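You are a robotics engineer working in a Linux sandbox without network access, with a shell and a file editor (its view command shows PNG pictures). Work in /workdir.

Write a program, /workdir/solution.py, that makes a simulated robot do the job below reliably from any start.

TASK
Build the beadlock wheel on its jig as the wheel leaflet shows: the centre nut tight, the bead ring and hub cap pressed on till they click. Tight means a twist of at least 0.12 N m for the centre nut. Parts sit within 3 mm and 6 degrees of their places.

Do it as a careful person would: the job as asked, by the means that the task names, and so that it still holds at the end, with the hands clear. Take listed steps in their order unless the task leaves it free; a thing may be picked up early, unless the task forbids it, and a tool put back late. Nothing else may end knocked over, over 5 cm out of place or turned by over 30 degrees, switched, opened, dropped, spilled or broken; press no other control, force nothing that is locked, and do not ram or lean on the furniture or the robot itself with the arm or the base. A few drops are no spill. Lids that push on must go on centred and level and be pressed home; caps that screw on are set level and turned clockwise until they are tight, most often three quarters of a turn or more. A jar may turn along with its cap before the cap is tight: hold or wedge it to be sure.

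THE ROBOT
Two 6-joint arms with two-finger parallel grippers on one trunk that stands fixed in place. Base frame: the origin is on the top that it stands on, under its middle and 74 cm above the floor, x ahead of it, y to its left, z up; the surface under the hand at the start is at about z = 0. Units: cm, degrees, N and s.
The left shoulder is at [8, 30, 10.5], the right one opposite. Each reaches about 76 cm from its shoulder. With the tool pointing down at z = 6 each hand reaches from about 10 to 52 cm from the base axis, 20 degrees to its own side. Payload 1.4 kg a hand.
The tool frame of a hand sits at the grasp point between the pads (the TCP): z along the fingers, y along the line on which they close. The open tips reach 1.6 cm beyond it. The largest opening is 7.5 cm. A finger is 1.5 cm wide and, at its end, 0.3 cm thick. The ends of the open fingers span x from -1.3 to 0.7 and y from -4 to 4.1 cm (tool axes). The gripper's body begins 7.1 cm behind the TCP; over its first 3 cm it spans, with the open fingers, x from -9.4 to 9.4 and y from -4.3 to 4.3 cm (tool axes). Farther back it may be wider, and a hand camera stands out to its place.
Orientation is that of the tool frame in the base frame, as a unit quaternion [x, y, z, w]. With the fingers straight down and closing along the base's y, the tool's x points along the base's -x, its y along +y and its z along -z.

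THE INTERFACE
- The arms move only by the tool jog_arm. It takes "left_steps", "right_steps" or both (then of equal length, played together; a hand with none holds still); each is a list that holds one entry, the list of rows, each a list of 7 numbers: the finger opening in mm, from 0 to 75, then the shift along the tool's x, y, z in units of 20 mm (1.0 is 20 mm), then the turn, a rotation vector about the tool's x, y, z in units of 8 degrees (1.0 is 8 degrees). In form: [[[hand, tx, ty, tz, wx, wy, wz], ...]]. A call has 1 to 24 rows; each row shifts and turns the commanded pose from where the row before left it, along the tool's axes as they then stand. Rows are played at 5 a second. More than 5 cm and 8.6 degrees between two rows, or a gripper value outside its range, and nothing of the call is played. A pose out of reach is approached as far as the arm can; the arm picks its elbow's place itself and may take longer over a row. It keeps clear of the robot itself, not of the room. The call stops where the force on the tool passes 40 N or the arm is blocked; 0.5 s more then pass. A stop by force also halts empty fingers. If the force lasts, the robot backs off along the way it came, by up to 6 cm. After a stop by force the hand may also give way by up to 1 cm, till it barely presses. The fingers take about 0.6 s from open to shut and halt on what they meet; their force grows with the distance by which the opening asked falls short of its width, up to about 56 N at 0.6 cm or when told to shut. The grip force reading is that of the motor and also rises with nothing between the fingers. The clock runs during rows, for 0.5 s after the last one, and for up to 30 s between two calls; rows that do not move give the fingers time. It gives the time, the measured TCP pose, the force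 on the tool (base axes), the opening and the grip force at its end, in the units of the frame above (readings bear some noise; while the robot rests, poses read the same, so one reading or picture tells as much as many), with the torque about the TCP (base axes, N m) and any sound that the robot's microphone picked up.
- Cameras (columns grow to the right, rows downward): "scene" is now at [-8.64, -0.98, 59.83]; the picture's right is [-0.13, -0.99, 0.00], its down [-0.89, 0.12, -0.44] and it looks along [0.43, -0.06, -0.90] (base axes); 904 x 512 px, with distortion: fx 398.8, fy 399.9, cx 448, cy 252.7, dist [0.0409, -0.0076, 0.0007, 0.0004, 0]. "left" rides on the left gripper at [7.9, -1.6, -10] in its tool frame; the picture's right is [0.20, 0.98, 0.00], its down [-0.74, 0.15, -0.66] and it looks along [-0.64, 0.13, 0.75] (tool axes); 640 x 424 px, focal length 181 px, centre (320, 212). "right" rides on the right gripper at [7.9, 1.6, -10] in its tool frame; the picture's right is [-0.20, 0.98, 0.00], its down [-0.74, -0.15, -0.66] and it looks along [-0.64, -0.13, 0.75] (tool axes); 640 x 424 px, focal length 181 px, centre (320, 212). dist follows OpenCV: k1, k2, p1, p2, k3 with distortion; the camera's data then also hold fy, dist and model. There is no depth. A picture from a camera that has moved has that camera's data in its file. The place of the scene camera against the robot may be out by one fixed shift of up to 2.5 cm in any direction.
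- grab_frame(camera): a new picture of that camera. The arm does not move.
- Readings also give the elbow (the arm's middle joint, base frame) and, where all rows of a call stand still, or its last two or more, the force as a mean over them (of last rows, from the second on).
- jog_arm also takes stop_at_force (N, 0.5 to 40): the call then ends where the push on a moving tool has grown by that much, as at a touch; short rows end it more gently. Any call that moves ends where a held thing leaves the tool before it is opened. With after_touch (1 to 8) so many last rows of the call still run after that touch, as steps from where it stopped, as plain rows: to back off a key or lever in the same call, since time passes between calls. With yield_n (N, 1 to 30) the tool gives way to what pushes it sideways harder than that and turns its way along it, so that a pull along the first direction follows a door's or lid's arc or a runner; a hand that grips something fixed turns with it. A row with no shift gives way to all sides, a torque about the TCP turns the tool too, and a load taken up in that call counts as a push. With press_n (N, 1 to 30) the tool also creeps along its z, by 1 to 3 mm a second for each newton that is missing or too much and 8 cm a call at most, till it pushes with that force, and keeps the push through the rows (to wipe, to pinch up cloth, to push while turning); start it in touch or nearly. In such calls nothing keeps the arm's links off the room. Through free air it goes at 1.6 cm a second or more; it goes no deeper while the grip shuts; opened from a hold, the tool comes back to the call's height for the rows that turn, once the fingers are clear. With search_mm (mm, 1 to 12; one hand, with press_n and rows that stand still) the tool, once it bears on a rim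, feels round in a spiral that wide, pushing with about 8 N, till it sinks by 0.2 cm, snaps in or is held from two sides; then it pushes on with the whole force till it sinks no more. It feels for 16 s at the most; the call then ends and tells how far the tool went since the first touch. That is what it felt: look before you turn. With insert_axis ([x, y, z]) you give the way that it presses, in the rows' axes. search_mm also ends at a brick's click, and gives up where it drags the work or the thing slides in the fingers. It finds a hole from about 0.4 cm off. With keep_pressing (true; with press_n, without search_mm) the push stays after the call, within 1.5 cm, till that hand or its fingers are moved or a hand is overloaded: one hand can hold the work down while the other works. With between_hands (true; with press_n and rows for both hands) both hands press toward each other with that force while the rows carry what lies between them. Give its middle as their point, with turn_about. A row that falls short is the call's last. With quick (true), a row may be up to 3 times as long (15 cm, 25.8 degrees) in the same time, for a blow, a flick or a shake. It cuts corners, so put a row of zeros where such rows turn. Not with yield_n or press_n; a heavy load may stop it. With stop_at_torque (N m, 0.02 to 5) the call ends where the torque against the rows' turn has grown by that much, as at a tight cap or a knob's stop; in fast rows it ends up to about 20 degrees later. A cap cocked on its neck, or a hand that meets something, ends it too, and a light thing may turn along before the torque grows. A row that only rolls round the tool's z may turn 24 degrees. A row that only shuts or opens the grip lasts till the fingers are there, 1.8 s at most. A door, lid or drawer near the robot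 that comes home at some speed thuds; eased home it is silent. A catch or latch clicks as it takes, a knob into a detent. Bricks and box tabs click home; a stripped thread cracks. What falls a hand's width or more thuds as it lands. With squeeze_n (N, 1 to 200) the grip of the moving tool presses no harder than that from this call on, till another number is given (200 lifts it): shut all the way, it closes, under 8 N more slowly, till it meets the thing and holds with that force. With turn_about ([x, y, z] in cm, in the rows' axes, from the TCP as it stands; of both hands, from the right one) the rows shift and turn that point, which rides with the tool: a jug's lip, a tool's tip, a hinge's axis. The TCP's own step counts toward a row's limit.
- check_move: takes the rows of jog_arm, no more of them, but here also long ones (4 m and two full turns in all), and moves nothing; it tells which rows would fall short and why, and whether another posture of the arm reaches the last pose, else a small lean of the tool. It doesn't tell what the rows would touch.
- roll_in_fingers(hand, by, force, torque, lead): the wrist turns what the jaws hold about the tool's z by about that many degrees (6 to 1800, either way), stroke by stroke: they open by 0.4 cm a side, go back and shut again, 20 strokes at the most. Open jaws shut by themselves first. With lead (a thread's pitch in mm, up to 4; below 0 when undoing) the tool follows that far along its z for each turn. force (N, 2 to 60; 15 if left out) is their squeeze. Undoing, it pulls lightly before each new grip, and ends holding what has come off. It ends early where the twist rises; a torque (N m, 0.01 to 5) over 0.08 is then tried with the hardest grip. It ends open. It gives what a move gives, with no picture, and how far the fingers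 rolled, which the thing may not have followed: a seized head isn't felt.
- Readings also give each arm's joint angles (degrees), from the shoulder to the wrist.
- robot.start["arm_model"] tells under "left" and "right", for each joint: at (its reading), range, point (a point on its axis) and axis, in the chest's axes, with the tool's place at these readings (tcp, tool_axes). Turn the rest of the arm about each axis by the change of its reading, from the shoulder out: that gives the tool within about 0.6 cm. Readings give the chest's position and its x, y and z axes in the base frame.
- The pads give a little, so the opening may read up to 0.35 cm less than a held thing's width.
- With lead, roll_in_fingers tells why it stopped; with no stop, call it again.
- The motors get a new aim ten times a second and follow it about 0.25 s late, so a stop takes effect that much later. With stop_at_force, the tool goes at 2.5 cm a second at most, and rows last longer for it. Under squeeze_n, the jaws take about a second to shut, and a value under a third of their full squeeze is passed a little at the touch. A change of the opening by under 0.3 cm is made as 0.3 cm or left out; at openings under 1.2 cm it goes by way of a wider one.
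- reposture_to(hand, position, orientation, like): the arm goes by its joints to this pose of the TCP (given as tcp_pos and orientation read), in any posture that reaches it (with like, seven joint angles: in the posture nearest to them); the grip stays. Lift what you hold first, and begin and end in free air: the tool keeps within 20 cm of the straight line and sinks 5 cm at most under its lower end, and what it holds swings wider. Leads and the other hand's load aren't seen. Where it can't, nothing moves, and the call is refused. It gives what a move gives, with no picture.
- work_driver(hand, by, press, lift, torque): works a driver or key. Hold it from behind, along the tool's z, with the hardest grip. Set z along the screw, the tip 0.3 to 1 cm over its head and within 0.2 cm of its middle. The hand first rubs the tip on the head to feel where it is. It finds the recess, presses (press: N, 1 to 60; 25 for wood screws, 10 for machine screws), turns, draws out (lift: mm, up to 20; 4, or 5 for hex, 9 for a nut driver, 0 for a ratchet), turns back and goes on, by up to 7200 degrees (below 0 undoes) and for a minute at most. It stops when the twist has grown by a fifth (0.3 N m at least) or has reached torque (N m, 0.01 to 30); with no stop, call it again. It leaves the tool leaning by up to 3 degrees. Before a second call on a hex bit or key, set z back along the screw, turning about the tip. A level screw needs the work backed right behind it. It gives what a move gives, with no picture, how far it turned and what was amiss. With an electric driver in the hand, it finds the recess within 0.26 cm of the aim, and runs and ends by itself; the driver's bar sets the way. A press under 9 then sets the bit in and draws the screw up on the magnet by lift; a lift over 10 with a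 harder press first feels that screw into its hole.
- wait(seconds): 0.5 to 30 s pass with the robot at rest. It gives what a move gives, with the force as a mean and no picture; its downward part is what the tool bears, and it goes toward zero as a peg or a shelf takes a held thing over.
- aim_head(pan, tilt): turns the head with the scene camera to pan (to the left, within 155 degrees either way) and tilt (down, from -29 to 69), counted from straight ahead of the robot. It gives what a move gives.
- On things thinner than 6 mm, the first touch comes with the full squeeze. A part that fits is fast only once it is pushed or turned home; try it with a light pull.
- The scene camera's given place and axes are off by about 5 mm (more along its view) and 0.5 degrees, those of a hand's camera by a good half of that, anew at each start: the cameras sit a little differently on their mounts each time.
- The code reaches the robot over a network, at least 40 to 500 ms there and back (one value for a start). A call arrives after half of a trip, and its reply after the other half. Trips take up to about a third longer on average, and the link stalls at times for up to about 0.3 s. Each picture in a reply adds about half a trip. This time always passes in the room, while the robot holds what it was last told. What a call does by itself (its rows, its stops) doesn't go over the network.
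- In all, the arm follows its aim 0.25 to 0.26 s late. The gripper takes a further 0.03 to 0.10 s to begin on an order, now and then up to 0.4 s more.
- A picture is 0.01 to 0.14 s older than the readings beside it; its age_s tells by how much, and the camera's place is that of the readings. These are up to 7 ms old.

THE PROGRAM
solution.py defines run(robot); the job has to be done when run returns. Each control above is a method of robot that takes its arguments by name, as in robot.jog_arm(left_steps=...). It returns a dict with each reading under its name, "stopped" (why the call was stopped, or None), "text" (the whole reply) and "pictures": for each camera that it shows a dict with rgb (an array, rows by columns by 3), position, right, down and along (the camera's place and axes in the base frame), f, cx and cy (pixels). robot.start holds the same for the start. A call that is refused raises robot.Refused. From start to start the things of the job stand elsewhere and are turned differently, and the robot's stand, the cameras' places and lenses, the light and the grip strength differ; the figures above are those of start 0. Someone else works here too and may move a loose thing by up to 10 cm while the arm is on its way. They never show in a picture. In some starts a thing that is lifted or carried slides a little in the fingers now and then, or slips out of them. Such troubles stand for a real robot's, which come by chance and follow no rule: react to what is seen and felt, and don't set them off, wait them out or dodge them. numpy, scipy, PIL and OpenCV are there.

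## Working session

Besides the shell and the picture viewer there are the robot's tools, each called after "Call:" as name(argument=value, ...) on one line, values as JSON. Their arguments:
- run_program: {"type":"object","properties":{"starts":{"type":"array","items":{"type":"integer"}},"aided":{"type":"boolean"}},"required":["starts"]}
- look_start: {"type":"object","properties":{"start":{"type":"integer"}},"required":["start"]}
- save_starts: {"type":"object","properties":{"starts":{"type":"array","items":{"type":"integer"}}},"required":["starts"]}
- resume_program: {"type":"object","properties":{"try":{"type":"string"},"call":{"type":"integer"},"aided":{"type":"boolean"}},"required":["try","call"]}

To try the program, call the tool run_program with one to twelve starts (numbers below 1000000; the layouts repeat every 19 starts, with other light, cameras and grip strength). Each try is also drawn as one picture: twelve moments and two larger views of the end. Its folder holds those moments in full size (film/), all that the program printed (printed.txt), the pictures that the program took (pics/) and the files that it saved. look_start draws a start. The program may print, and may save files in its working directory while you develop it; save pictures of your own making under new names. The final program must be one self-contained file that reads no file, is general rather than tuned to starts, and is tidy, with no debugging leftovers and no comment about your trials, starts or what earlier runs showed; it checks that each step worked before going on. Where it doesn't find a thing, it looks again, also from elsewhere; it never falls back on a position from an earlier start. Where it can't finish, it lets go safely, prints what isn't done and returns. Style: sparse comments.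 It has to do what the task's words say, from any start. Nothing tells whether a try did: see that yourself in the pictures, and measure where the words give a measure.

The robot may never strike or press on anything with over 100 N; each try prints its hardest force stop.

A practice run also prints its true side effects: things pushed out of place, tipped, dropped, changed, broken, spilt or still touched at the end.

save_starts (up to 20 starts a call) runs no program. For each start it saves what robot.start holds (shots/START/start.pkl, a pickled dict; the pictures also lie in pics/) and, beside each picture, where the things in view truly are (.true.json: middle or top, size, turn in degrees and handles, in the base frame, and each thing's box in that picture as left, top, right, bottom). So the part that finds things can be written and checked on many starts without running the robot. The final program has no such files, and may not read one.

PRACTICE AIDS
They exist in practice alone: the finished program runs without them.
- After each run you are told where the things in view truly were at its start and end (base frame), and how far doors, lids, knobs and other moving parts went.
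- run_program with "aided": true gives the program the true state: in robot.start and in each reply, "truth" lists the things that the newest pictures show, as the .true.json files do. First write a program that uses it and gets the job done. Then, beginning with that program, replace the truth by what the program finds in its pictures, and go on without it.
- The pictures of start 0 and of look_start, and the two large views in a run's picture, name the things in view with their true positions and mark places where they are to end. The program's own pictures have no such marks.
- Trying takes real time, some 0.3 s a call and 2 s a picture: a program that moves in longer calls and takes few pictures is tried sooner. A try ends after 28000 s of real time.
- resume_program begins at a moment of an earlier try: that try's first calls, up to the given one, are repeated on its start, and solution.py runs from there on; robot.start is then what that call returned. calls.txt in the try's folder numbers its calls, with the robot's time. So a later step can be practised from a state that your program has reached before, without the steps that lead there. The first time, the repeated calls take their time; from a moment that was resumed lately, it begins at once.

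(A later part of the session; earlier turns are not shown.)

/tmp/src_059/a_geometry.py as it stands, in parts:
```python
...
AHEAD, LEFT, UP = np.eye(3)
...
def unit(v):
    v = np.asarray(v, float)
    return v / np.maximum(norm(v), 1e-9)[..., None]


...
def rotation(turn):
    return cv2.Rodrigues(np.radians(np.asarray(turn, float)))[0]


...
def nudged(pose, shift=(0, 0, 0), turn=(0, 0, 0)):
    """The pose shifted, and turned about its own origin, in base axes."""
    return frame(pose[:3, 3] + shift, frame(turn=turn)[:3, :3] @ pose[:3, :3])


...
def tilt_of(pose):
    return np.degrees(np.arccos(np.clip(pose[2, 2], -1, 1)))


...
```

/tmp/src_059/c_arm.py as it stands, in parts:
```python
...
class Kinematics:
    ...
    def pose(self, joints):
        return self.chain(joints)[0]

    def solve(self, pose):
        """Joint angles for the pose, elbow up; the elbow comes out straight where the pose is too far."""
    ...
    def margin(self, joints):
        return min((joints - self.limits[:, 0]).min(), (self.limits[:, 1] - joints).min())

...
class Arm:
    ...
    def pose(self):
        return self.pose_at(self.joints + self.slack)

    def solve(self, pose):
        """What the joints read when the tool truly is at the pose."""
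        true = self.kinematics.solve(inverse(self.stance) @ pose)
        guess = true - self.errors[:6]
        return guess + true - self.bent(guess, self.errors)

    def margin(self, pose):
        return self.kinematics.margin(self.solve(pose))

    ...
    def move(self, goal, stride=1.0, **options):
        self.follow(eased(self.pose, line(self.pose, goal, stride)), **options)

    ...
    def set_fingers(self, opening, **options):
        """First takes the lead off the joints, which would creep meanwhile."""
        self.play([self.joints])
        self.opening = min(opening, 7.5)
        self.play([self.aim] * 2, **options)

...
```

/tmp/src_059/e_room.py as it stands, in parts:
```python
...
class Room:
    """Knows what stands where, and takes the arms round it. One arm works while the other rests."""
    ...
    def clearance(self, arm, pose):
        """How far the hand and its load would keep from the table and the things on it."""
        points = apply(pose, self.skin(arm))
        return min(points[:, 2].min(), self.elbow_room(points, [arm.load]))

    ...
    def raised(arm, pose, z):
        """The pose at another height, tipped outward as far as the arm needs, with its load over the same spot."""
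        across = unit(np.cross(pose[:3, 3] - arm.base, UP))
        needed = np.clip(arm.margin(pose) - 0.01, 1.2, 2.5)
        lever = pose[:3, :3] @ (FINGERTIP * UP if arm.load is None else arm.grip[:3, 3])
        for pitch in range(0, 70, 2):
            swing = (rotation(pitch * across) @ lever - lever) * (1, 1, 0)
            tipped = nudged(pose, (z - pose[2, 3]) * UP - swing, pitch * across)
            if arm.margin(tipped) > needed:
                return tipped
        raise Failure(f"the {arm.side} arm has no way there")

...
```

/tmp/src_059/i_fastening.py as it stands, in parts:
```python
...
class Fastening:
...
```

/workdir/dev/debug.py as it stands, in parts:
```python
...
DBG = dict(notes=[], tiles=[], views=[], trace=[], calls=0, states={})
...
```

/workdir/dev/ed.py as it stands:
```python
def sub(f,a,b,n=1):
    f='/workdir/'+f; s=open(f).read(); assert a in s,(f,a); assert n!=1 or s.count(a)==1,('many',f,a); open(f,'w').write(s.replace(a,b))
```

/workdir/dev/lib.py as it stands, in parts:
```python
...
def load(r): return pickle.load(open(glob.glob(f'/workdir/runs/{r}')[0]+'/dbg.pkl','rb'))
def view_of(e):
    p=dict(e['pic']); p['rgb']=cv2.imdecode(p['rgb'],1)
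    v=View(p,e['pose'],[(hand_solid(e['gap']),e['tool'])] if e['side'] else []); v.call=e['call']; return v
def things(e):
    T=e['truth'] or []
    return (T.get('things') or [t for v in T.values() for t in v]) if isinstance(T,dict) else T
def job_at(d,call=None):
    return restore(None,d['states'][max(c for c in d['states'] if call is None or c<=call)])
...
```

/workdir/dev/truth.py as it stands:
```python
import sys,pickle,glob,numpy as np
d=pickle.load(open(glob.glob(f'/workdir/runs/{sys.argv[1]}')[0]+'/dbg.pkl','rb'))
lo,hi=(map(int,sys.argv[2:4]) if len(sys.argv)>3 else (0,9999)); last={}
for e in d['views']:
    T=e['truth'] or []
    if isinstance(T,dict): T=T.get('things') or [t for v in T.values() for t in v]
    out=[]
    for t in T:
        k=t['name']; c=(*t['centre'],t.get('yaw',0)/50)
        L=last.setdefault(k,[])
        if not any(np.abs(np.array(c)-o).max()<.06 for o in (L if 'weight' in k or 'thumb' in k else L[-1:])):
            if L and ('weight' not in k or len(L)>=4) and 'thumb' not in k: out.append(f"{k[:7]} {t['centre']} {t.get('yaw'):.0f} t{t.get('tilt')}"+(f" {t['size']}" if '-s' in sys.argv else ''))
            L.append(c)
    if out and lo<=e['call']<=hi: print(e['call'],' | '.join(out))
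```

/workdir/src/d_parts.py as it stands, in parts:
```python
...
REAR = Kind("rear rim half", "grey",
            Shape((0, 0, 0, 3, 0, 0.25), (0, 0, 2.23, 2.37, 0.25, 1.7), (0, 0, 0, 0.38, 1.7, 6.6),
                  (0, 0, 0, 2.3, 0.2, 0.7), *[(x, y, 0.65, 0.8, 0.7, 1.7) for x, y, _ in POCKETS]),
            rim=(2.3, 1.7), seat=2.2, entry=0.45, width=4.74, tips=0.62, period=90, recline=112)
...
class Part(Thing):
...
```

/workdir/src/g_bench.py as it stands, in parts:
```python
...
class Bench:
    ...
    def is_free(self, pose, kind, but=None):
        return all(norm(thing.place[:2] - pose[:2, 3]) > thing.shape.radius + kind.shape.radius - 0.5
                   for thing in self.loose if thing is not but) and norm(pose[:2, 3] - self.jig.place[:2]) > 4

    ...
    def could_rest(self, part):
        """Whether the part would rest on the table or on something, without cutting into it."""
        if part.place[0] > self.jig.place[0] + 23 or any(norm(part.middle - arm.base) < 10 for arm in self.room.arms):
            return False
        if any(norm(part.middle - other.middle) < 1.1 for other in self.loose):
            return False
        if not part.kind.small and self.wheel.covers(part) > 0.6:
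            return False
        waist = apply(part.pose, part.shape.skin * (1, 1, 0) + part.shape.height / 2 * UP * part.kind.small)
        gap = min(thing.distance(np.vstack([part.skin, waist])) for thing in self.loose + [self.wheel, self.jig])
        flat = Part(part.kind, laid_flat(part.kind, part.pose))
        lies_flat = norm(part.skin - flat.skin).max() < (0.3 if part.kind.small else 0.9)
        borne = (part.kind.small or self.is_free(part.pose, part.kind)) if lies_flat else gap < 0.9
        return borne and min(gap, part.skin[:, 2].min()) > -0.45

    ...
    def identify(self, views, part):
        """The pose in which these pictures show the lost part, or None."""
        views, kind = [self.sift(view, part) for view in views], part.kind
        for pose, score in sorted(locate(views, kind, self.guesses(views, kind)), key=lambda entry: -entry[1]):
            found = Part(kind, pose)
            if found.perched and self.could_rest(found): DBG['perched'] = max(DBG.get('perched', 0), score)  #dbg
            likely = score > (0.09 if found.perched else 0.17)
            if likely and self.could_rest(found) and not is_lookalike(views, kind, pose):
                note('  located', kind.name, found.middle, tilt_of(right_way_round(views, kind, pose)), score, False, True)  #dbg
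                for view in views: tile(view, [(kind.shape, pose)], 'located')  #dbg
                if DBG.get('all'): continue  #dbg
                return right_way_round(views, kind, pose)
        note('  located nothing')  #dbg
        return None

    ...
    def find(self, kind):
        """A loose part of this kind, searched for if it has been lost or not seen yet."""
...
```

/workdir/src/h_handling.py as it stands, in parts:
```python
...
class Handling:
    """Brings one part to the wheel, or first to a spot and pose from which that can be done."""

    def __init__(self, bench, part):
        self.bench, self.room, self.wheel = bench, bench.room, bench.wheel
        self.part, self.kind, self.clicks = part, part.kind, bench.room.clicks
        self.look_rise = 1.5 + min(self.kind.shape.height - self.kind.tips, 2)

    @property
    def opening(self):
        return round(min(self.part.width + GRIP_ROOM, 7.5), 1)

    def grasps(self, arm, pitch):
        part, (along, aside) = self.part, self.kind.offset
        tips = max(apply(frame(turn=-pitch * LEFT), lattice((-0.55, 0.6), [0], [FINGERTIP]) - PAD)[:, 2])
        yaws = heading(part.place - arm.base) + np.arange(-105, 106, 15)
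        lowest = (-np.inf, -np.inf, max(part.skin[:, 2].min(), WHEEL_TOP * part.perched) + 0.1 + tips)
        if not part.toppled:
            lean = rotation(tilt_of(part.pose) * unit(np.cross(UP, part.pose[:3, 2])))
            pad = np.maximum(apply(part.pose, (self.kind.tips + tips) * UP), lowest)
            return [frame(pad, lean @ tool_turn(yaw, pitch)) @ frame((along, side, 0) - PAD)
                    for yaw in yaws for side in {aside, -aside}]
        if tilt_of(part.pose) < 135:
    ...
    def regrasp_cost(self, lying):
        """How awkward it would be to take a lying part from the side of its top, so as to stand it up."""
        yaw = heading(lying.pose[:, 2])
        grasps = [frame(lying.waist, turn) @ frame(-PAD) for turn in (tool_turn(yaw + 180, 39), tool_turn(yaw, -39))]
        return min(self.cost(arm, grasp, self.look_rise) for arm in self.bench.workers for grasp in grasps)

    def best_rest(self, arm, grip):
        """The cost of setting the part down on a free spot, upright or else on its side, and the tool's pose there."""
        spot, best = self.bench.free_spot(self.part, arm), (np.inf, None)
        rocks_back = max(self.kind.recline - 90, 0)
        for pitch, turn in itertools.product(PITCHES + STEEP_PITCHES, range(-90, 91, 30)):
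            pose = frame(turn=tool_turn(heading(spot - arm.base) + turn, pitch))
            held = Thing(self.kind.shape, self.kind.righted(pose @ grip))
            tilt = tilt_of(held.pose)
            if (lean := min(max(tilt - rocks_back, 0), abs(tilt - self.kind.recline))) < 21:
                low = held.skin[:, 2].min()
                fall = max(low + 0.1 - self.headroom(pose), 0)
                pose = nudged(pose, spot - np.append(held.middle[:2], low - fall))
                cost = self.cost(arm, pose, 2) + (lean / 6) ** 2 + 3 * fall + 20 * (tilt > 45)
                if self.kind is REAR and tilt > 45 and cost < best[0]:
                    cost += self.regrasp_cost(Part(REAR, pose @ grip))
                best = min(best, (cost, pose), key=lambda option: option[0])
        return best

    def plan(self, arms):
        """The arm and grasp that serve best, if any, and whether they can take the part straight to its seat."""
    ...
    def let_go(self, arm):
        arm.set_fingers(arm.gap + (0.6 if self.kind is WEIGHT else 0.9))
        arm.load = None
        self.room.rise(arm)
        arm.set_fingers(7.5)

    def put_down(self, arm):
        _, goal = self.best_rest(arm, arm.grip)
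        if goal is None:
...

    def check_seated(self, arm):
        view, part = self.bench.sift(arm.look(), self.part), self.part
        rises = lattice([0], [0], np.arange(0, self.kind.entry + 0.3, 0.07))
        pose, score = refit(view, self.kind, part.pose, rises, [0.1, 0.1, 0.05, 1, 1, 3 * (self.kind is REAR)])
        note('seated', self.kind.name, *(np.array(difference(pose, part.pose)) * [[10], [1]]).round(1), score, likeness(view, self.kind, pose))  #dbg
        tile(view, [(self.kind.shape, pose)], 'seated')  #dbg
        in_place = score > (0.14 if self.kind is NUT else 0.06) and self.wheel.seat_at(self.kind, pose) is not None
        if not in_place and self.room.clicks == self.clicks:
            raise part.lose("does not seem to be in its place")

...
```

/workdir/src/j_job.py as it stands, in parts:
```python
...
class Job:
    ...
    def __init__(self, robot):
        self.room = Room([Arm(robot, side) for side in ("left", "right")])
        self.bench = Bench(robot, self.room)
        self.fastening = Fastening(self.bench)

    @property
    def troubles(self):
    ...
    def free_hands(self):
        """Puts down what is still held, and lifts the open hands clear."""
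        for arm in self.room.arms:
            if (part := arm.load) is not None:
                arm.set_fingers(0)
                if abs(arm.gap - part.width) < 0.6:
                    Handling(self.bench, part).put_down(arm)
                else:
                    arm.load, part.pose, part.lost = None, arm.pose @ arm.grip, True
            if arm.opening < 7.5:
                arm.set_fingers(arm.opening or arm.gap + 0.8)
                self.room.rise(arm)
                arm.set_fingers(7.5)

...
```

Call:
run_program(starts=[82,84,85,87,88], aided=true)

```text
start 82: the program ran to its end; ended at 325 s after 121 calls; force stops 0; side effects: none; picture: runs/063_start82/film.png
truly, at the start (base frame, cm): rear rim half middle [18.5, 16.5, 3.3], turned 40.0 degrees; brass weight middle [31.4, -1.3, 1.1], turned -33.0 degrees; brass weight middle [19.6, -8.9, 1.1], turned 163.0 degrees; brass weight middle [13.5, -13.0, 1.1], turned -103.0 degrees; brass weight middle [6.1, -15.3, 1.1], turned -5.0 degrees; inner ring middle [37.9, 24.4, 1.3], turned -14.0 degrees; crawler tyre middle [35.9, 12.6, 2.0], turned 91.0 degrees; front rim half middle [41.4, -1.5, 1.0], turned 3.0 degrees; bead ring middle [33.9, -16.1, 0.5], turned -107.0 degrees; centre nut middle [19.5, 8.7, 0.5], turned 55.0 degrees; hub cap middle [14.3, -1.0, 0.6], turned -112.0 degrees; thumb nut middle [37.2, 31.9, 0.6], turned -90.0 degrees; thumb nut middle [37.2, 36.9, 0.6], turned -90.0 degrees; scrap tray middle [25.2, 32.9, 1.1], turned -90.0 degrees; gearbox cover middle [36.7, 47.4, 1.7], turned -90.0 degrees; gearbox leaflet middle [58.1, 48.4, 13.3], turned -90.0 degrees
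truly, at the end (base frame, cm): rear rim half middle [24.2, -1.1, 5.5], turned 0.0 degrees; brass weight middle [31.4, -1.3, 1.1], turned -33.0 degrees; brass weight middle [19.6, -8.9, 1.1], turned 163.0 degrees; brass weight middle [13.5, -13.0, 1.1], turned -103.0 degrees; brass weight middle [6.1, -15.3, 1.1], turned -5.0 degrees; inner ring middle [37.9, 24.4, 1.3], turned -14.0 degrees; crawler tyre middle [35.9, 12.6, 2.0], turned 91.0 degrees; front rim half middle [41.4, -1.5, 1.0], turned 3.0 degrees; bead ring middle [33.9, -16.1, 0.5], turned -107.0 degrees; centre nut middle [19.3, 8.6, 0.5], turned 53.0 degrees; hub cap middle [14.3, -1.0, 0.6], turned -112.0 degrees; scrap tray middle [25.2, 32.9, 1.1], turned -90.0 degrees; thumb nut middle [37.2, 31.9, 0.6], turned -90.0 degrees; thumb nut middle [37.2, 36.9, 0.6], turned -90.0 degrees; gearbox cover middle [36.7, 47.4, 1.7], turned -90.0 degrees; gearbox leaflet middle [58.1, 48.4, 13.3], turned -90.0 degrees
Trouble: stopped in row 19 (left hand): the held thing left the tool; the commanded pose is now the measured one.
The wheel is built.
calls 121 pics 34 cpu 167

start 84: the program ran to its end; ended at 292 s after 100 calls; force stops 0; side effects: none; picture: runs/063_start84/film.png
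truly, at the start (base frame, cm): rear rim half middle [25.9, 24.2, 3.3], turned -49.0 degrees; brass weight middle [50.3, 2.9, 1.1], turned 28.0 degrees; brass weight middle [12.2, -0.4, 1.1], turned 123.0 degrees; brass weight middle [33.8, -5.5, 1.1], turned 169.0 degrees; brass weight middle [48.6, -17.3, 1.1], turned -1.0 degrees; inner ring middle [15.4, 9.5, 1.3], turned 115.0 degrees; crawler tyre middle [38.4, 23.8, 2.0], turned 180.0 degrees; front rim half middle [30.2, 12.1, 1.0], turned 12.0 degrees; bead ring middle [32.4, -24.0, 0.5], turned 144.0 degrees; centre nut middle [19.4, -3.3, 0.5], turned -57.0 degrees; hub cap middle [18.5, 0.7, 0.6], turned 24.0 degrees; thumb nut middle [42.2, 36.9, 0.6], turned -90.0 degrees; scrap tray middle [30.2, 37.9, 1.1], turned -90.0 degrees; thumb nut middle [42.2, 41.9, 0.6], turned -90.0 degrees; gearbox cover middle [41.7, 52.4, 1.7], turned -90.0 degrees; gearbox leaflet middle [63.1, 53.4, 13.3], turned -90.0 degrees
truly, at the end (base frame, cm): rear rim half middle [29.2, 3.9, 5.5], turned -180.0 degrees; brass weight middle [50.3, 2.9, 1.1], turned 28.0 degrees; brass weight middle [12.2, -0.4, 1.1], turned 123.0 degrees; brass weight middle [33.8, -5.5, 1.1], turned 169.0 degrees; brass weight middle [48.6, -17.3, 1.1], turned -1.0 degrees; inner ring middle [15.4, 9.5, 1.3], turned 115.0 degrees; crawler tyre middle [38.4, 23.8, 2.0], turned 180.0 degrees; front rim half middle [30.2, 12.1, 1.0], turned 12.0 degrees; bead ring middle [32.4, -24.0, 0.5], turned 144.0 degrees; centre nut middle [19.4, -3.3, 0.5], turned -57.0 degrees; hub cap middle [18.5, 0.7, 0.6], turned 24.0 degrees; scrap tray middle [30.2, 37.9, 1.1], turned -90.0 degrees; thumb nut middle [42.2, 36.9, 0.6], turned -90.0 degrees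; gearbox cover middle [41.7, 52.4, 1.7], turned -90.0 degrees
Trouble: TESTDROP [27.48 22.9   8.31].
The wheel is built.
calls 100 pics 32 cpu 125

start 85: the program ran to its end; ended at 1079 s after 266 calls; force stops 0; side effects: none; picture: runs/063_start85/film.png
truly, at the start (base frame, cm): rear rim half middle [26.0, -10.9, 3.3], turned 85.0 degrees; brass weight middle [17.5, -2.9, 1.1], turned -66.0 degrees; brass weight middle [23.4, -23.3, 1.1], turned -5.0 degrees; brass weight middle [44.3, 3.2, 1.1], turned -98.0 degrees; brass weight middle [27.0, -24.3, 1.1], turned 167.0 degrees; inner ring middle [14.8, 3.2, 1.3], turned 135.0 degrees; crawler tyre middle [43.7, 23.2, 2.0], turned 51.0 degrees; front rim half middle [44.9, -20.3, 1.0], turned -36.0 degrees; bead ring middle [17.2, 16.8, 0.5], turned -4.0 degrees; centre nut middle [39.3, -12.3, 0.5], turned 58.0 degrees; hub cap middle [47.8, -8.9, 0.6], turned 109.0 degrees; thumb nut middle [42.2, 36.9, 0.6], turned -90.0 degrees; thumb nut middle [42.2, 41.9, 0.6], turned -90.0 degrees; scrap tray middle [30.2, 37.9, 1.1], turned -90.0 degrees; gearbox cover middle [41.7, 52.4, 1.7], turned -90.0 degrees; gearbox leaflet middle [63.1, 53.4, 13.3], turned -90.0 degrees
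truly, at the end (base frame, cm): rear rim half middle [43.7, -9.7, 1.6], turned -133.0 degrees; brass weight middle [17.5, -2.9, 1.1], turned -66.0 degrees; brass weight middle [23.4, -23.3, 1.1], turned -5.0 degrees; brass weight middle [44.3, 3.2, 1.1], turned -98.0 degrees; brass weight middle [27.0, -24.3, 1.1], turned 167.0 degrees; inner ring middle [14.8, 3.2, 1.3], turned 135.0 degrees; crawler tyre middle [43.7, 23.2, 2.0], turned 51.0 degrees; front rim half middle [44.9, -20.3, 1.0], turned -36.0 degrees; bead ring middle [17.2, 16.8, 0.5], turned -4.0 degrees; centre nut middle [39.4, -12.2, 0.5], turned 58.0 degrees; hub cap middle [47.8, -8.6, 0.6], turned 109.0 degrees; scrap tray middle [30.2, 37.9, 1.1], turned -90.0 degrees; thumb nut middle [42.2, 36.9, 0.6], turned -90.0 degrees; thumb nut middle [42.2, 41.9, 0.6], turned -90.0 degrees; gearbox cover middle [41.7, 52.4, 1.7], turned -90.0 degrees
Trouble: TESTDROP [27.11 -2.82  8.51].
Trouble: the rear rim half is not where it was.
Trouble: the rear rim half is not where it was.
Trouble: the rear rim half is not where it was.
Trouble: the rear rim half is not where it was.
Trouble: the rear rim half is not where it was.
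Not done: fit the rear rim half.
calls 266 pics 103 cpu 1500

start 87: the program ran to its end; ended at 183 s after 93 calls; force stops 0; side effects: bw rear is still touched; picture: runs/063_start87/film.png
truly, at the start (base frame, cm): rear rim half middle [2.9, -11.2, 3.3], turned -38.0 degrees; brass weight middle [15.5, 5.9, 1.1], turned 169.0 degrees; brass weight middle [39.7, -6.4, 1.1], turned -10.0 degrees; brass weight middle [33.5, -8.2, 1.1], turned 178.0 degrees; brass weight middle [28.0, -37.1, 1.1], turned -58.0 degrees; inner ring middle [24.1, 10.1, 1.3], turned -120.0 degrees; crawler tyre middle [37.2, 4.4, 2.0], turned -156.0 degrees; front rim half middle [33.2, -14.4, 1.0], turned -98.0 degrees; bead ring middle [23.6, -0.8, 0.5], turned -49.0 degrees; centre nut middle [24.7, -22.6, 0.5], turned -111.0 degrees; hub cap middle [43.8, -13.6, 0.6], turned 124.0 degrees; thumb nut middle [37.2, 26.9, 0.6], turned -90.0 degrees; gearbox cover middle [36.7, 37.4, 1.7], turned -90.0 degrees; thumb nut middle [37.2, 21.9, 0.6], turned -90.0 degrees; scrap tray middle [25.2, 22.9, 1.1], turned -90.0 degrees; gearbox leaflet middle [58.1, 38.4, 13.3], turned -90.0 degrees
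truly, at the end (base frame, cm): rear rim half middle [4.9, -15.7, 7.0], turned 13.0 degrees; brass weight middle [15.5, 5.9, 1.1], turned 169.0 degrees; brass weight middle [39.7, -6.4, 1.1], turned -10.0 degrees; brass weight middle [33.5, -8.2, 1.1], turned 178.0 degrees; brass weight middle [28.0, -37.1, 1.1], turned -58.0 degrees; inner ring middle [24.1, 10.1, 1.3], turned -120.0 degrees; crawler tyre middle [37.2, 4.4, 2.0], turned -156.0 degrees; front rim half middle [33.2, -14.4, 1.0], turned -98.0 degrees; bead ring middle [23.6, -0.8, 0.5], turned -49.0 degrees; centre nut middle [24.7, -22.6, 0.5], turned -111.0 degrees; hub cap middle [43.8, -13.6, 0.6], turned 124.0 degrees; scrap tray middle [25.2, 22.9, 1.1], turned -90.0 degrees; gearbox cover middle [36.7, 37.4, 1.7], turned -90.0 degrees; thumb nut middle [37.2, 26.9, 0.6], turned -90.0 degrees; thumb nut middle [37.2, 21.9, 0.6], turned -90.0 degrees; gearbox leaflet middle [58.1, 38.4, 13.3], turned -90.0 degrees
Trouble: right hand out of reach, approached as far as the arm can.
Trouble: right hand out of reach, approached as far as the arm can.
Trouble: right hand out of reach, approached as far as the arm can.
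Trouble: right hand out of reach, approached as far as the arm can.
Trouble: right hand out of reach, approached as far as the arm can.
Trouble: right hand out of reach, approached as far as the arm can.
Trouble: right hand out of reach, approached as far as the arm can.
Trouble: right hand out of reach, approached as far as the arm can.
Trouble: right hand out of reach, approached as far as the arm can.
Not done: fit the rear rim half.
calls 93 pics 24 cpu 45

start 88: the program ran to its end; ended at 178 s after 76 calls; force stops 0; side effects: none; picture: runs/063_start88/film.png
truly, at the start (base frame, cm): rear rim half middle [17.2, -18.3, 3.3], turned 27.0 degrees; brass weight middle [18.9, -25.8, 1.1], turned -71.0 degrees; brass weight middle [27.4, -26.7, 1.1], turned 169.0 degrees; brass weight middle [42.0, -3.9, 1.1], turned -126.0 degrees; brass weight middle [47.8, -17.7, 1.1], turned -126.0 degrees; inner ring middle [18.9, 13.0, 1.3], turned 108.0 degrees; crawler tyre middle [39.4, 12.8, 2.0], turned 46.0 degrees; front rim half middle [16.1, 0.2, 1.0], turned 161.0 degrees; bead ring middle [29.9, -20.6, 0.5], turned -155.0 degrees; centre nut middle [26.6, 8.1, 0.5], turned 136.0 degrees; hub cap middle [33.8, -34.0, 0.6], turned -155.0 degrees; thumb nut middle [42.2, 31.9, 0.6], turned -90.0 degrees; thumb nut middle [42.2, 26.9, 0.6], turned -90.0 degrees; scrap tray middle [30.2, 27.9, 1.1], turned -90.0 degrees; gearbox cover middle [41.7, 42.4, 1.7], turned -90.0 degrees; gearbox leaflet middle [63.1, 43.4, 13.3], turned -90.0 degrees
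truly, at the end (base frame, cm): rear rim half middle [20.7, -22.4, 3.3], turned -18.0 degrees; brass weight middle [18.9, -25.8, 1.1], turned -71.0 degrees; brass weight middle [27.4, -26.7, 1.1], turned 169.0 degrees; brass weight middle [42.0, -3.9, 1.1], turned -126.0 degrees; brass weight middle [47.8, -17.7, 1.1], turned -126.0 degrees; inner ring middle [18.9, 13.0, 1.3], turned 108.0 degrees; crawler tyre middle [39.4, 12.8, 2.0], turned 46.0 degrees; front rim half middle [16.1, 0.2, 1.0], turned 161.0 degrees; bead ring middle [29.9, -20.6, 0.5], turned -155.0 degrees; centre nut middle [26.6, 8.1, 0.5], turned 136.0 degrees; hub cap middle [33.8, -34.0, 0.6], turned -155.0 degrees; scrap tray middle [30.2, 27.9, 1.1], turned -90.0 degrees; thumb nut middle [42.2, 31.9, 0.6], turned -90.0 degrees; thumb nut middle [42.2, 26.9, 0.6], turned -90.0 degrees; gearbox cover middle [41.7, 42.4, 1.7], turned -90.0 degrees; output gear middle [37.2, 60.4, 0.9], turned -90.0 degrees
Trouble: TESTDROP [ 25.11 -11.4    8.52].
Trouble: the right arm has no way there.
Trouble: the right arm has no way there.
Trouble: the right arm has no way there.
Trouble: the right arm has no way there.
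Trouble: the right arm has no way there.
Not done: fit the rear rim half.
calls 76 pics 24 cpu 36
```

```bash
cd /workdir && cp /tmp/solution_059.py solution.py; for s in 85 87 88 82 84; do echo == $s; grep -v -E "found|cal |spurned|work |settle|mount|check every" runs/063_start$s/notes.txt | cut -c1-200 | head -32; done; cd dev; python3 truth.py 063_start85 | head
```

```text
== 85
[0] ===== find the jig
[26] RESYNC [-0.09  0.74 -1.41  0.94 -0.05  0.2 ] [0.2 1.  0.5]
[48] ===== fit the rear rim half
[48] plan rear rim half right True 1.03 pitch 0.00 [ 45.  14. 112.  52.  91.  -0.]
[50]   track brass weight [-0.02  0.09  0.  ] [0. 0. 0.] 0.67 0.67 20
[50]   track brass weight [-0.04  0.1   0.  ] [0. 0. 0.] 0.59 0.59 18
[50]   track brass weight [-0.02  0.13  0.  ] [0. 0. 0.] 0.61 0.61 20
[50]   track rear rim half [0.02 0.03 0.  ] [ 0.    0.   83.15] 0.31 0.31 17
[50] plan rear rim half right True 0.53 pitch 0.00 [ 45.  14. 112.  52.  91.  -0.]
[55] gripped 4.73 21.00 [-0.23 -0.64 -0.14]
[56]   grip [-0.3  0.1 -0. ] [ 0.  -0.  -1.1] 0.27 4.73
[62] TROUBLE TESTDROP [27.11 -2.82  8.51]
[69] ===== again
[78]   located nothing
[88]   located nothing
[96]   located rear rim half [26.31 38.89  1.64] 112.00 0.20 False True
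[98] plan rear rim half left False 244.45 pitch 0.00 [-22.  -4. 128.  56.  92. -21.]
[101]   track rear rim half [ 0.84 -0.11  0.  ] [ 55.63  -0.26 -22.43] 0.04 0.04 17
[103]   track rear rim half [-0.78 -0.01  0.  ] [ 64.91  -0.46 -26.41] 0.01 0.01 22
[103] TROUBLE the rear rim half is not where it was
[108] ===== again
[116]   located nothing
[127]   located rear rim half [26.31 38.27  1.64] 112.00 0.21 False True
[129] plan rear rim half left False 246.49 pitch 0.00 [-20.  -4. 128.  56.  92. -20.]
[132]   track rear rim half [ 0.87 -0.04  0.  ] [ 9.27 -0.09 -4.02] 0.05 0.05 17
[134]   track rear rim half [-0.74 -0.11  0.  ] [ 27.81  -0.11 -10.93] -0.01 -0.01 22
[134] TROUBLE the rear rim half is not where it was
[139] ===== again
[147]   located nothing
[158]   located nothing
[167]   located nothing
[178]   track hub cap [-0.01 -0.08  0.  ] [0. 0. 0.] 0.17 0.17 37
== 87
[0] ===== find the jig
[48] ===== fit the rear rim half
[51]   check right hand would fall short: row 1, 2 (row 1: the arm would meet the robot's body; short by 3.6 cm and 2.0 degrees; another posture of the arm reaches the last pose)
[52]   check right hand would fall short: row 1, 2 (row 1: the arm would meet the robot's body; short by 4.1 cm and 2.0 degrees; another posture of the arm reaches the last pose)
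[55]   check right hand would fall short: row 1, 2 (row 1: the arm would meet the robot's body; short by 9.0 cm and 7.0 degrees; another posture of the arm reaches the last pose)
[56]   check right hand would fall short: row 1, 2 (row 1: the arm would meet the robot's body; short by 3.8 cm and 3.0 degrees; another posture of the arm reaches the last pose)
[56] plan rear rim half right True 4.93 pitch 8.00 [ 77. -14. 143.  53.  83.  84.]
[58]   track rear rim half [0.02 0.05 0.  ] [0.   0.   1.85] 0.45 0.45 18
[59]   check right hand would fall short: row 1 (row 1: the arm would meet the robot's body; short by 1.5 cm and 2.0 degrees; another posture of the arm reaches the last pose)
[61]   check right hand would fall short: row 1 (row 1: the arm would meet the robot's body; short by 1.3 cm and 0.0 degrees; another posture of the arm reaches the last pose)
[62] plan rear rim half right True 4.48 pitch 8.00 [ 77. -14. 143.  53.  83.  84.]
[66] gripped 4.72 22.70 [ 0.24 -1.11 -0.38]
[67]   grip [-0.4 -0.6 -0.1] [-0.  0.  0.] 0.44 4.72
[68] EXTRA jog_arm {'right hand out of reach, approached as far as the arm can': "row 21 (row 21: the arm would meet the robot's body; short by 2.7 cm and 1.0 degrees)"}
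[68] STOP right hand out of reach, approached as far as the arm can [  5.73 -15.3    6.07] [ 0.2  1.7 -0.3] [-0.05  0.04  0.01] 4.72
[68] TROUBLE right hand out of reach, approached as far as the arm can
[71] EXTRA jog_arm {'right hand out of reach, approached as far as the arm can': "row 2 (row 2: the arm would meet the robot's body; short by 2.2 cm and 0.0 degrees)"}
[71] STOP right hand out of reach, approached as far as the arm can [  5.72 -15.37   6.06] [ 0.8  0.3 -0.2] [ 0.01  0.01 -0.01] 4.72
[71] TROUBLE right hand out of reach, approached as far as the arm can
[74] EXTRA jog_arm {'right hand out of reach, approached as far as the arm can': "row 2 (row 2: the arm would meet the robot's body; short by 2.1 cm and 0.0 degrees)"}
[74] STOP right hand out of reach, approached as far as the arm can [  5.72 -15.38   6.06] [-0.3  0.7 -0.9] [-0.03 -0.01  0.01] 4.72
[74] TROUBLE right hand out of reach, approached as far as the arm can
[77] EXTRA jog_arm {'right hand out of reach, approached as far as the arm can': "row 2 (row 2: the arm would meet the robot's body; short by 2.1 cm and 0.0 degrees)"}
[77] STOP right hand out of reach, approached as far as the arm can [  5.72 -15.39   6.05] [-0.1 -0.1 -0.2] [0.02 0.01 0.04] 4.72
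[77] TROUBLE right hand out of reach, approached as far as the arm can
[80] EXTRA jog_arm {'right hand out of reach, approached as far as the arm can': "row 2 (row 2: the arm would meet the robot's body; short by 2.0 cm and 0.0 degrees)"}
[80] STOP right hand out of reach, approached as far as the arm can [  5.72 -15.39   6.05] [ 0.1 -0.2 -0.7] [ 0.01 -0.02 -0.04] 4.72
[80] TROUBLE right hand out of reach, approached as far as the arm can
[83] EXTRA jog_arm {'right hand out of reach, approached as far as the arm can': "row 2 (row 2: the arm would meet the robot's body; short by 2.1 cm and 0.0 degrees)"}
[83] STOP right hand out of reach, approached as far as the arm can [  5.72 -15.41   6.04] [ 0.2  0.6 -1.4] [ 0.02 -0.03 -0.01] 4.72
[83] TROUBLE right hand out of reach, approached as far as the arm can
[83] ===== end
== 88
[0] ===== find the jig
[48] ===== fit the rear rim half
[50] plan rear rim half right True 1.03 pitch 0.00 [ 31. -12. 141.  54.  87.  50.]
[52]   track rear rim half [ 0.17 -0.12  0.  ] [ 0.    0.   -0.22] 0.36 0.36 18
[54] plan rear rim half right True 0.52 pitch 0.00 [ 30. -12. 141.  54.  87.  50.]
[58] gripped 4.70 20.30 [-1.28 -0.4  -0.47]
[59]   grip [ 0.1 -0.   0. ] [-0.  0.  0.] 0.28 4.70
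[66] TROUBLE TESTDROP [ 25.11 -11.4    8.52]
[73] ===== again
[73] TROUBLE the right arm has no way there
[73] ===== again
[73] TROUBLE the right arm has no way there
[73] ===== again
[73] TROUBLE the right arm has no way there
[73] ===== again
[73] TROUBLE the right arm has no way there
[73] ===== again
[73] TROUBLE the right arm has no way there
[73] ===== end
== 82
[0] ===== find the jig
[47] ===== fit the rear rim half
[47] plan rear rim half left True 1.22 pitch 0.00 [ 37.  -9. 137.  51.  88.  48.]
[49]   track centre nut [0.07 0.01 0.  ] [0. 0. 0.] 0.57 0.57 18
[49]   track rear rim half [0.03 0.13 0.  ] [0.  0.  1.2] 0.42 0.42 18
[49] plan rear rim half left True 0.71 pitch 0.00 [ 37.  -9. 137.  51.  88.  48.]
[54] gripped 4.69 24.00 [-0.29 -0.43  1.27]
[55]   grip [-0.   0.1  0. ] [0.  0.  0.1] 0.40 4.69
[56] EXTRA jog_arm {'stopped in row 19 (left hand)': 'the held thing left the tool; the commanded pose is now the measured one'}
[56] STOP stopped in row 19 (left hand): the held thing left the tool; the commanded pose is now the measured one [20.82 11.62  6.52] [-0.7 -0.5  0.3] [ 0.04 -0.02 -0.02] 3.23
[56] TROUBLE stopped in row 19 (left hand): the held thing left the tool; the commanded pose is now the measured one
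[63] ===== again
[72]   track centre nut [-0.43  0.41  0.  ] [0. 0. 0.] 0.03 0.03 26
[72]   track centre nut [ 0.01 -0.52  0.  ] [0. 0. 0.] 0.08 0.08 27
[72]   located rear rim half [18.04 12.51  3.9 ] 11.37 0.40 False True
[73] plan rear rim half left False 13.69 pitch 11.37 [ 61. -12. 136.  43.  84. -41.]
[76]   track rear rim half [0.02 0.02 0.  ] [-0.    0.    0.02] 0.40 0.40 17
[77] plan rear rim half left False 13.17 pitch 11.37 [ 61. -12. 136.  43.  84. -41.]
[82] gripped 4.72 24.00 [0.38 0.33 0.05]
[83]   grip [-0.4  0.2  0.1] [-0.4  0.2 -2.4] 0.28 4.72
[86] put down [10.51  9.39  0.  ] 15.87 16.00 [ 1.33 -0.25 -0.  ] [ 0.5 -0.6  2.3]
[91] ===== fit the rear rim half
[95] plan rear rim half left True 1.84 pitch 8.00 [ 65.   3. 127.  54.  82.  45.]
[97]   track rear rim half [-0.13  0.1   0.  ] [-0.    0.   -1.69] 0.47 0.47 18
[101] plan rear rim half left True 1.31 pitch 8.00 [ 65.   3. 127.  54.  82.  45.]
[106] gripped 4.72 23.40 [0.03 0.86 1.21]
[107]   grip [-0.5  0.  -0.1] [ 0.   0.  -0.1] 0.45 4.72
[110]   grip [0.1 0.  0.1] [-0.1 -0.   0.9] 0.35 4.72
[110]   wheel [-1.04  0.9   0.31] 1.47 0.79
[118] seated rear rim half [-1.4  0.7  0.7] [0.5 0.6 0. ] 0.35 0.33
[118] ===== end
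== 84
[0] ===== find the jig
[47] ===== fit the rear rim half
[47] plan rear rim half left True 0.76 pitch 0.00 [ 16.   4. 125.  55.  90.   2.]
[49]   track rear rim half [0.11 0.34 0.  ] [ 0.    0.   -0.89] 0.37 0.37 18
[49] plan rear rim half left True 0.25 pitch 0.00 [ 15.   4. 125.  55.  90.   2.]
[53] gripped 4.72 20.70 [-0.8   0.86  0.41]
[54]   grip [ 0.   0.3 -0. ] [-0.  -0.   0.8] 0.29 4.72
[61] TROUBLE TESTDROP [27.48 22.9   8.31]
[68] ===== again
[77]   located rear rim half [31.76 27.81  3.3 ] 0.00 0.37 False True
[77] plan rear rim half left True 4.10 pitch 8.00 [  6.   4. 124.  49.  87. -26.]
[79]   track rear rim half [ 0.15 -0.04  0.  ] [ 0.   -0.    0.34] 0.33 0.33 17
[79] plan rear rim half left True 3.60 pitch 8.00 [  6.   4. 124.  49.  87. -26.]
[84] gripped 4.70 21.10 [ 0.2  -0.2   1.64]
[85]   grip [-0.2  0.4  0. ] [-0.1 -0.  -0.8] 0.26 4.70
[89]   grip [ 0.1 -0.1  0.1] [ 0.2 -0.   1.4] 0.28 4.70
[89]   wheel [ 0.64 -0.76  0.13] -1.08 0.78
[97] seated rear rim half [ 0.8 -0.4 -0.1] [-0.9 -1.4 -0.3] 0.32 0.28
[97] ===== end
56 rear ri [26.0, -11.0, 3.3] 85 t0
71 rear ri [43.7, -9.7, 1.6] -133 t113 | centre  [39.4, -12.2, 0.5] 58 t0 | hub cap [47.8, -8.6, 0.6] 109 t0
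```

View /workdir/runs/063_start85/film.png

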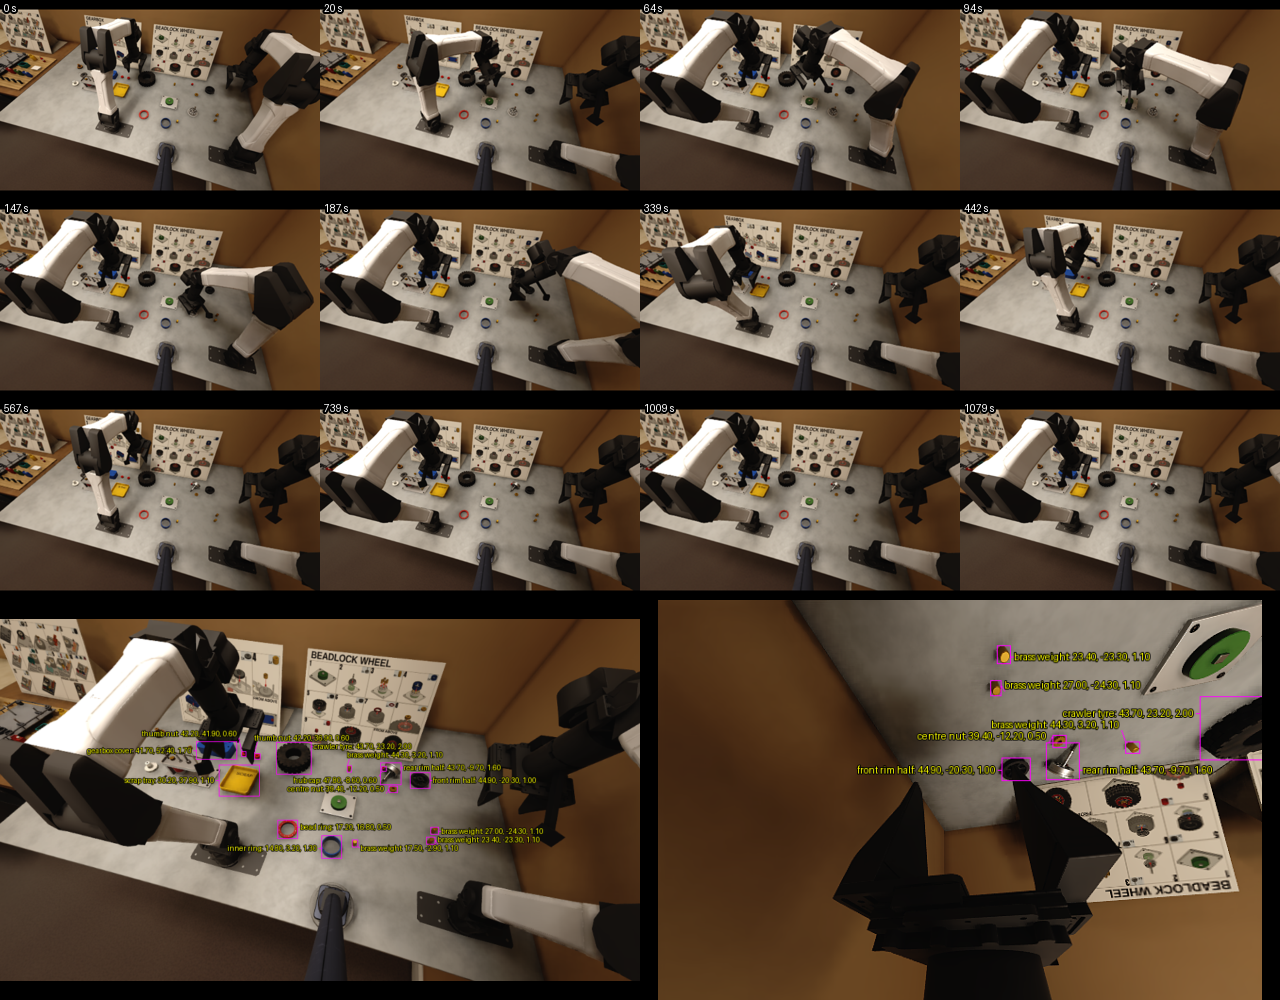

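```bash
cd /workdir; grep -h "located rear.*True$" runs/0[3-6]*/notes.txt | awk '{print $(NF-2)}' | sort -n | tr '\n' ' '; cd dev; cat > t3.py <<'P'
from lib import *
import traceback
d=load('063_start88'); j=job_at(d,73); arm=j.room.arms[1]
print(arm.joints, arm.pose[:3,3], arm.margin(arm.pose), 180-tilt_of(arm.pose))
old=Room.raised
def r(arm,pose,z):
    try: return old(arm,pose,z)
    except Failure: print('fail',pose[:3,3],z,arm.solve(pose),arm.margin(pose),arm.solve(nudged(pose,(z-pose[2,3])*UP))); raise
Room.raised=staticmethod(r)
try: j.bench.find(REAR)
except Exception: print(traceback.format_exc()[-1500:])
P
timeout 60 python3 t3.py; grep -n "def margin" -A6 ../src/c_arm.py; grep -n "limits\|ranges" ../src/c_arm.py | head; grep -n "def move" -A12 ../src/c_arm.py;  grep -n "def follow" -A28 ../src/c_arm.py
```

```text
0.04 0.12 0.12 0.12 0.14 0.15 0.15 0.16 0.16 0.17 0.19 0.20 0.20 0.21 0.22 0.22 0.23 0.23 0.23 0.26 0.27 0.27 0.27 0.28 0.28 0.28 0.29 0.29 0.30 0.31 0.31 0.31 0.33 0.33 0.33 0.35 0.36 0.37 0.39 0.40 0.40 0.42 0.42 0.53 [ 68.19   3.21 110.72  85.61 144.06 110.09] [ 25.05 -11.38  13.07] 2.3742435428739554 57.964276061374576
fail [ 25.05 -11.38  13.07] 14.996303307725695 [ 68.31   3.21 110.72  85.63 144.03 110.05] 2.3742435428739554 [ 68.28   2.62 106.91  89.97 144.04 110.  ]
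Traceback (most recent call last):
  File "/workdir/dev/t3.py", line 10, in <module>
    try: j.bench.find(REAR)
         ~~~~~~~~~~~~^^^^^^
  File "/workdir/src/g_bench.py", line 311, in find
    part.pose, part.lost = self.search(part), False
                           ~~~~~~~~~~~^^^^^^
  File "/workdir/src/g_bench.py", line 294, in search
    views = self.look_around(spot)
  File "/workdir/src/g_bench.py", line 227, in look_around
    self.visit(arm, pose)
    ~~~~~~~~~~^^^^^^^^^^^
  File "/workdir/src/g_bench.py", line 149, in visit
    self.room.travel(arm, viewpoint)
    ~~~~~~~~~~~~~~~~^^^^^^^^^^^^^^^^
  File "/workdir/src/e_room.py", line 133, in travel
    heights = [self.clear_height(arm, pose, 1.5 + droop) for pose in poses]
               ~~~~~~~~~~~~~~~~~^^^^^^^^^^^^^^^^^^^^^^^^
  File "/workdir/src/e_room.py", line 102, in clear_height
    while (lack := margin - self.clearance(arm, self.raised(arm, pose, z))) > 0:
                                                ~~~~~~~~~~~^^^^^^^^^^^^^^
  File "/workdir/dev/t3.py", line 7, in r
    try: return old(arm,pose,z)
                ~~~^^^^^^^^^^^^
  File "/workdir/src/e_room.py", line 98, in raised
    raise Failure(f"the {arm.side} arm has no way there")
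lib.Failure: the right arm has no way there

95:    def margin(self, joints):
96-        return min((joints - self.limits[:, 0]).min(), (self.limits[:, 1] - joints).min())
97-
98-    def gravity(self, joints):
99-        """Roughly the torque of the links' weight on each joint, in N m."""
100-        tool, points, axes = self.chain(joints)
101-        centres = np.array([points[0], points[1:3].mean(0), points[2:4].mean(0), *points[4:], apply(tool, (-3, 0, -8))])
--
162:    def margin(self, pose):
163-        return self.kinematics.margin(self.solve(pose))
164-
165-    def snapshot(self):
166-        return self.robot.grab_frame(camera=self.side)["pictures"][self.side], self.joints + self.slack, self.gap
167-
168-    def view(self, picture, joints, gap):
44:        self.limits = np.array(model["range"])[self.JOINTS]
96:        return min((joints - self.limits[:, 0]).min(), (self.limits[:, 1] - joints).min())
197:        aims = np.clip(aims, *(self.kinematics.limits + (0.3, -0.3)).T)
232:    def move(self, goal, stride=1.0, **options):
233-        self.follow(eased(self.pose, line(self.pose, goal, stride)), **options)
234-
235-    def settle(self, goal, tolerance=0.06, sway=0.3):
236-        """The joints stick over short ways, so each try takes a run-up."""
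237-        for _ in range(4):
238-            miss = difference(self.pose, goal)[0]
239-            note('  settle', miss * 10, difference(self.pose, goal)[1])  #dbg
240-            if norm(miss * (1, 1, 0.3)) < tolerance and norm(difference(self.pose, goal)[1]) < 0.7:
241-                break
242-            across = unit(np.cross(goal[:3, 3] - self.base, UP))
243-            aside = sway * np.sign(miss @ across) * (abs(miss @ across) > 0.6 * tolerance)
244-            start = nudged(goal, 0.7 * UP + aside * across)
213:    def follow(self, poses, free=True, **options):
214-        """Leads each joint by its dead band. A move through free air also shows how far the command has drifted."""
215-        aims, aim, last = [], self.aim, self.joints + self.slack
216-        for pose in poses:
217-            joints = self.solve(pose)
218-            sense = np.sign(joints - last) * (np.abs(joints - last) > 0.08)
219-            aim = np.where(sense, joints + sense * (self.DEAD_BAND + self.BACKLASH), aim)
220-            last = np.where(sense, joints, last)
221-            aims.append(aim)
222-        moved = aim != self.aim
223-        self.play(aims + [aim], **options)
224-        drift = self.joints + self.slack - last
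225-        if free and np.abs(drift).max() > 1.2 and norm(self.force) < 4:
226-            note('RESYNC', drift, self.force)  #dbg
227-            self.aim = self.aim + drift
228-            self.move(poses[-1], free=False)
229-        elif free:
230-            self.aim = self.aim + 0.5 * moved * np.clip(drift, -0.8, 0.8)
231-
232-    def move(self, goal, stride=1.0, **options):
233-        self.follow(eased(self.pose, line(self.pose, goal, stride)), **options)
234-
235-    def settle(self, goal, tolerance=0.06, sway=0.3):
236-        """The joints stick over short ways, so each try takes a run-up."""
237-        for _ in range(4):
238-            miss = difference(self.pose, goal)[0]
239-            note('  settle', miss * 10, difference(self.pose, goal)[1])  #dbg
240-            if norm(miss * (1, 1, 0.3)) < tolerance and norm(difference(self.pose, goal)[1]) < 0.7:
241-                break
```

```bash
cd /workdir/dev && python3 - <<'P'
from ed import sub
sub('src/e_room.py','''        """The pose at another height, tipped outward as far as the arm needs, with its load over the same spot."""
        across = unit(np.cross(pose[:3, 3] - arm.base, UP))
''','''        """The pose at another height, tipped as far as the arm needs, with its load over the same spot."""
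        outward, downward = unit(np.cross(pose[:3, 3] - arm.base, UP)), unit(np.cross(UP, pose[:3, 2]))
''')
sub('src/e_room.py','''        for pitch in range(0, 70, 2):
            swing = (rotation(pitch * across) @ lever - lever) * (1, 1, 0)
            tipped = nudged(pose, (z - pose[2, 3]) * UP - swing, pitch * across)
''','''        for axis, pitch in itertools.product((outward, downward), range(0, 70, 2)):
            swing = (rotation(pitch * axis) @ lever - lever) * (1, 1, 0)
            tipped = nudged(pose, (z - pose[2, 3]) * UP - swing, pitch * axis)
''')
sub('src/g_bench.py','''        borne = (part.kind.small or self.is_free(part.pose, part.kind)) if lies_flat else gap < 0.9
''','''        has_room = part.kind.small or part.propped or self.is_free(part.pose, part.kind)
        borne = has_room if lies_flat else gap < 0.9
''')
sub('src/g_bench.py','(0.09 if found.perched else 0.17)','(0.09 if found.perched else 0.25 if found.propped else 0.17)')
sub('src/d_parts.py','''    @property
    def perched(self):''','''    @property
    def propped(self):
        """A toppled rear half rests on its flange's edge and its stud's tip."""
        return self.kind is REAR and self.toppled

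    @property
    def perched(self):''')
sub('src/h_handling.py','''                if self.kind is REAR and tilt > 45 and cost < best[0]:
                    cost += self.regrasp_cost(Part(REAR, pose @ grip))
''','''                if cost < best[0] and (resting := Part(self.kind, pose @ grip)).propped:
                    cost += self.regrasp_cost(resting)
''')
sub('src/h_handling.py','''    def check_seated(self, arm):''','''    def leave(self, arm):
        """Sets the part down right where it is, on whatever is under it."""
        arm.move(nudged(arm.pose, -max(self.room.clearance(arm, arm.pose), 0) * UP), 0.4, free=False)
        self.part.pose, self.part.lost = arm.pose @ arm.grip, True
        self.let_go(arm)

    def check_seated(self, arm):''')
sub('src/j_job.py','''        self.fastening = Fastening(self.bench)
''','''        self.fastening = Fastening(self.bench)
        self.unloadings = 0
''')
sub('src/j_job.py','''                if abs(arm.gap - part.width) < 0.6:
                    Handling(self.bench, part).put_down(arm)
                else:
                    arm.load, part.pose, part.lost = None, arm.pose @ arm.grip, True
''','''                self.unloadings += 1
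                if abs(arm.gap - part.width) > 0.6:
                    arm.load, part.pose, part.lost = None, arm.pose @ arm.grip, True
                elif self.unloadings < 3:
                    Handling(self.bench, part).put_down(arm)
                else:
                    Handling(self.bench, part).leave(arm)
''')
sub('src/j_job.py','''                arm.set_fingers(7.5)

    def build''','''                arm.set_fingers(7.5)
        self.unloadings = 0

    def build''')
P
cat > t4.py <<'P'
from lib import *
import time
d=load('063_start85'); b=job_at(d,69).bench; part=next(p for p in b.loose if p.kind is REAR); b.room.things.remove(part)
V=[view_of(e) for e in d['views'] if e['call']<=int(sys.argv[1])][-4:]
t=time.time(); p=b.identify(V,part); print([n for n in DBG['notes'] if 'located' in n], time.time()-t)
if p is not None:
    Room.allows=lambda s,a,p:True
    part.pose=p; b.room.things.append(part); Handling(b,part).plan(b.workers); print(DBG['notes'][-1])
P
(timeout 100 python3 t4.py 78 > /tmp/a.txt 2>&1 & (timeout 20 python3 t3.py | tail -12; timeout 80 python3 t4.py 88) > /tmp/b.txt 2>&1; wait); cat /tmp/a.txt /tmp/b.txt; grep located ../runs/063_start85/notes.txt
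```

```text
['[0]   located nothing'] 80.8034405708313
    ~~~~~~~~~~~~~~~~^^^^^^^^^^^^^^^^
  File "/workdir/src/e_room.py", line 136, in travel
    arm.follow(eased(start, eased(start, way) + self.column(arm, goal, heights[-1])[::-1] + [goal]))
    ~~~~~~~~~~^^^^^^^^^^^^^^^^^^^^^^^^^^^^^^^^^^^^^^^^^^^^^^^^^^^^^^^^^^^^^^^^^^^^^^^^^^^^^^^^^^^^^^
  File "/workdir/src/c_arm.py", line 223, in follow
    self.play(aims + [aim], **options)
    ~~~~~~~~~^^^^^^^^^^^^^^^^^^^^^^^^^
  File "/workdir/src/c_arm.py", line 202, in play
    except self.robot.Refused as refusal:
           ^^^^^^^^^^^^^^^^^^
AttributeError: 'NoneType' object has no attribute 'Refused'

[78]   located nothing
[88]   located nothing
[96]   located rear rim half [26.31 38.89  1.64] 112.00 0.20 False True
[116]   located nothing
[127]   located rear rim half [26.31 38.27  1.64] 112.00 0.21 False True
[147]   located nothing
[158]   located nothing
[167]   located nothing
[178]   located rear rim half [28.87 -3.5   1.64] 112.00 0.28 False True
[191]   located nothing
[201]   located nothing
[209]   located rear rim half [26.55 38.77  1.63] 112.00 0.20 False True
[229]   located nothing
[240]   located nothing
[249]   located nothing
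[260]   located rear rim half [29.15 -3.48  1.63] 112.00 0.27 False True
```

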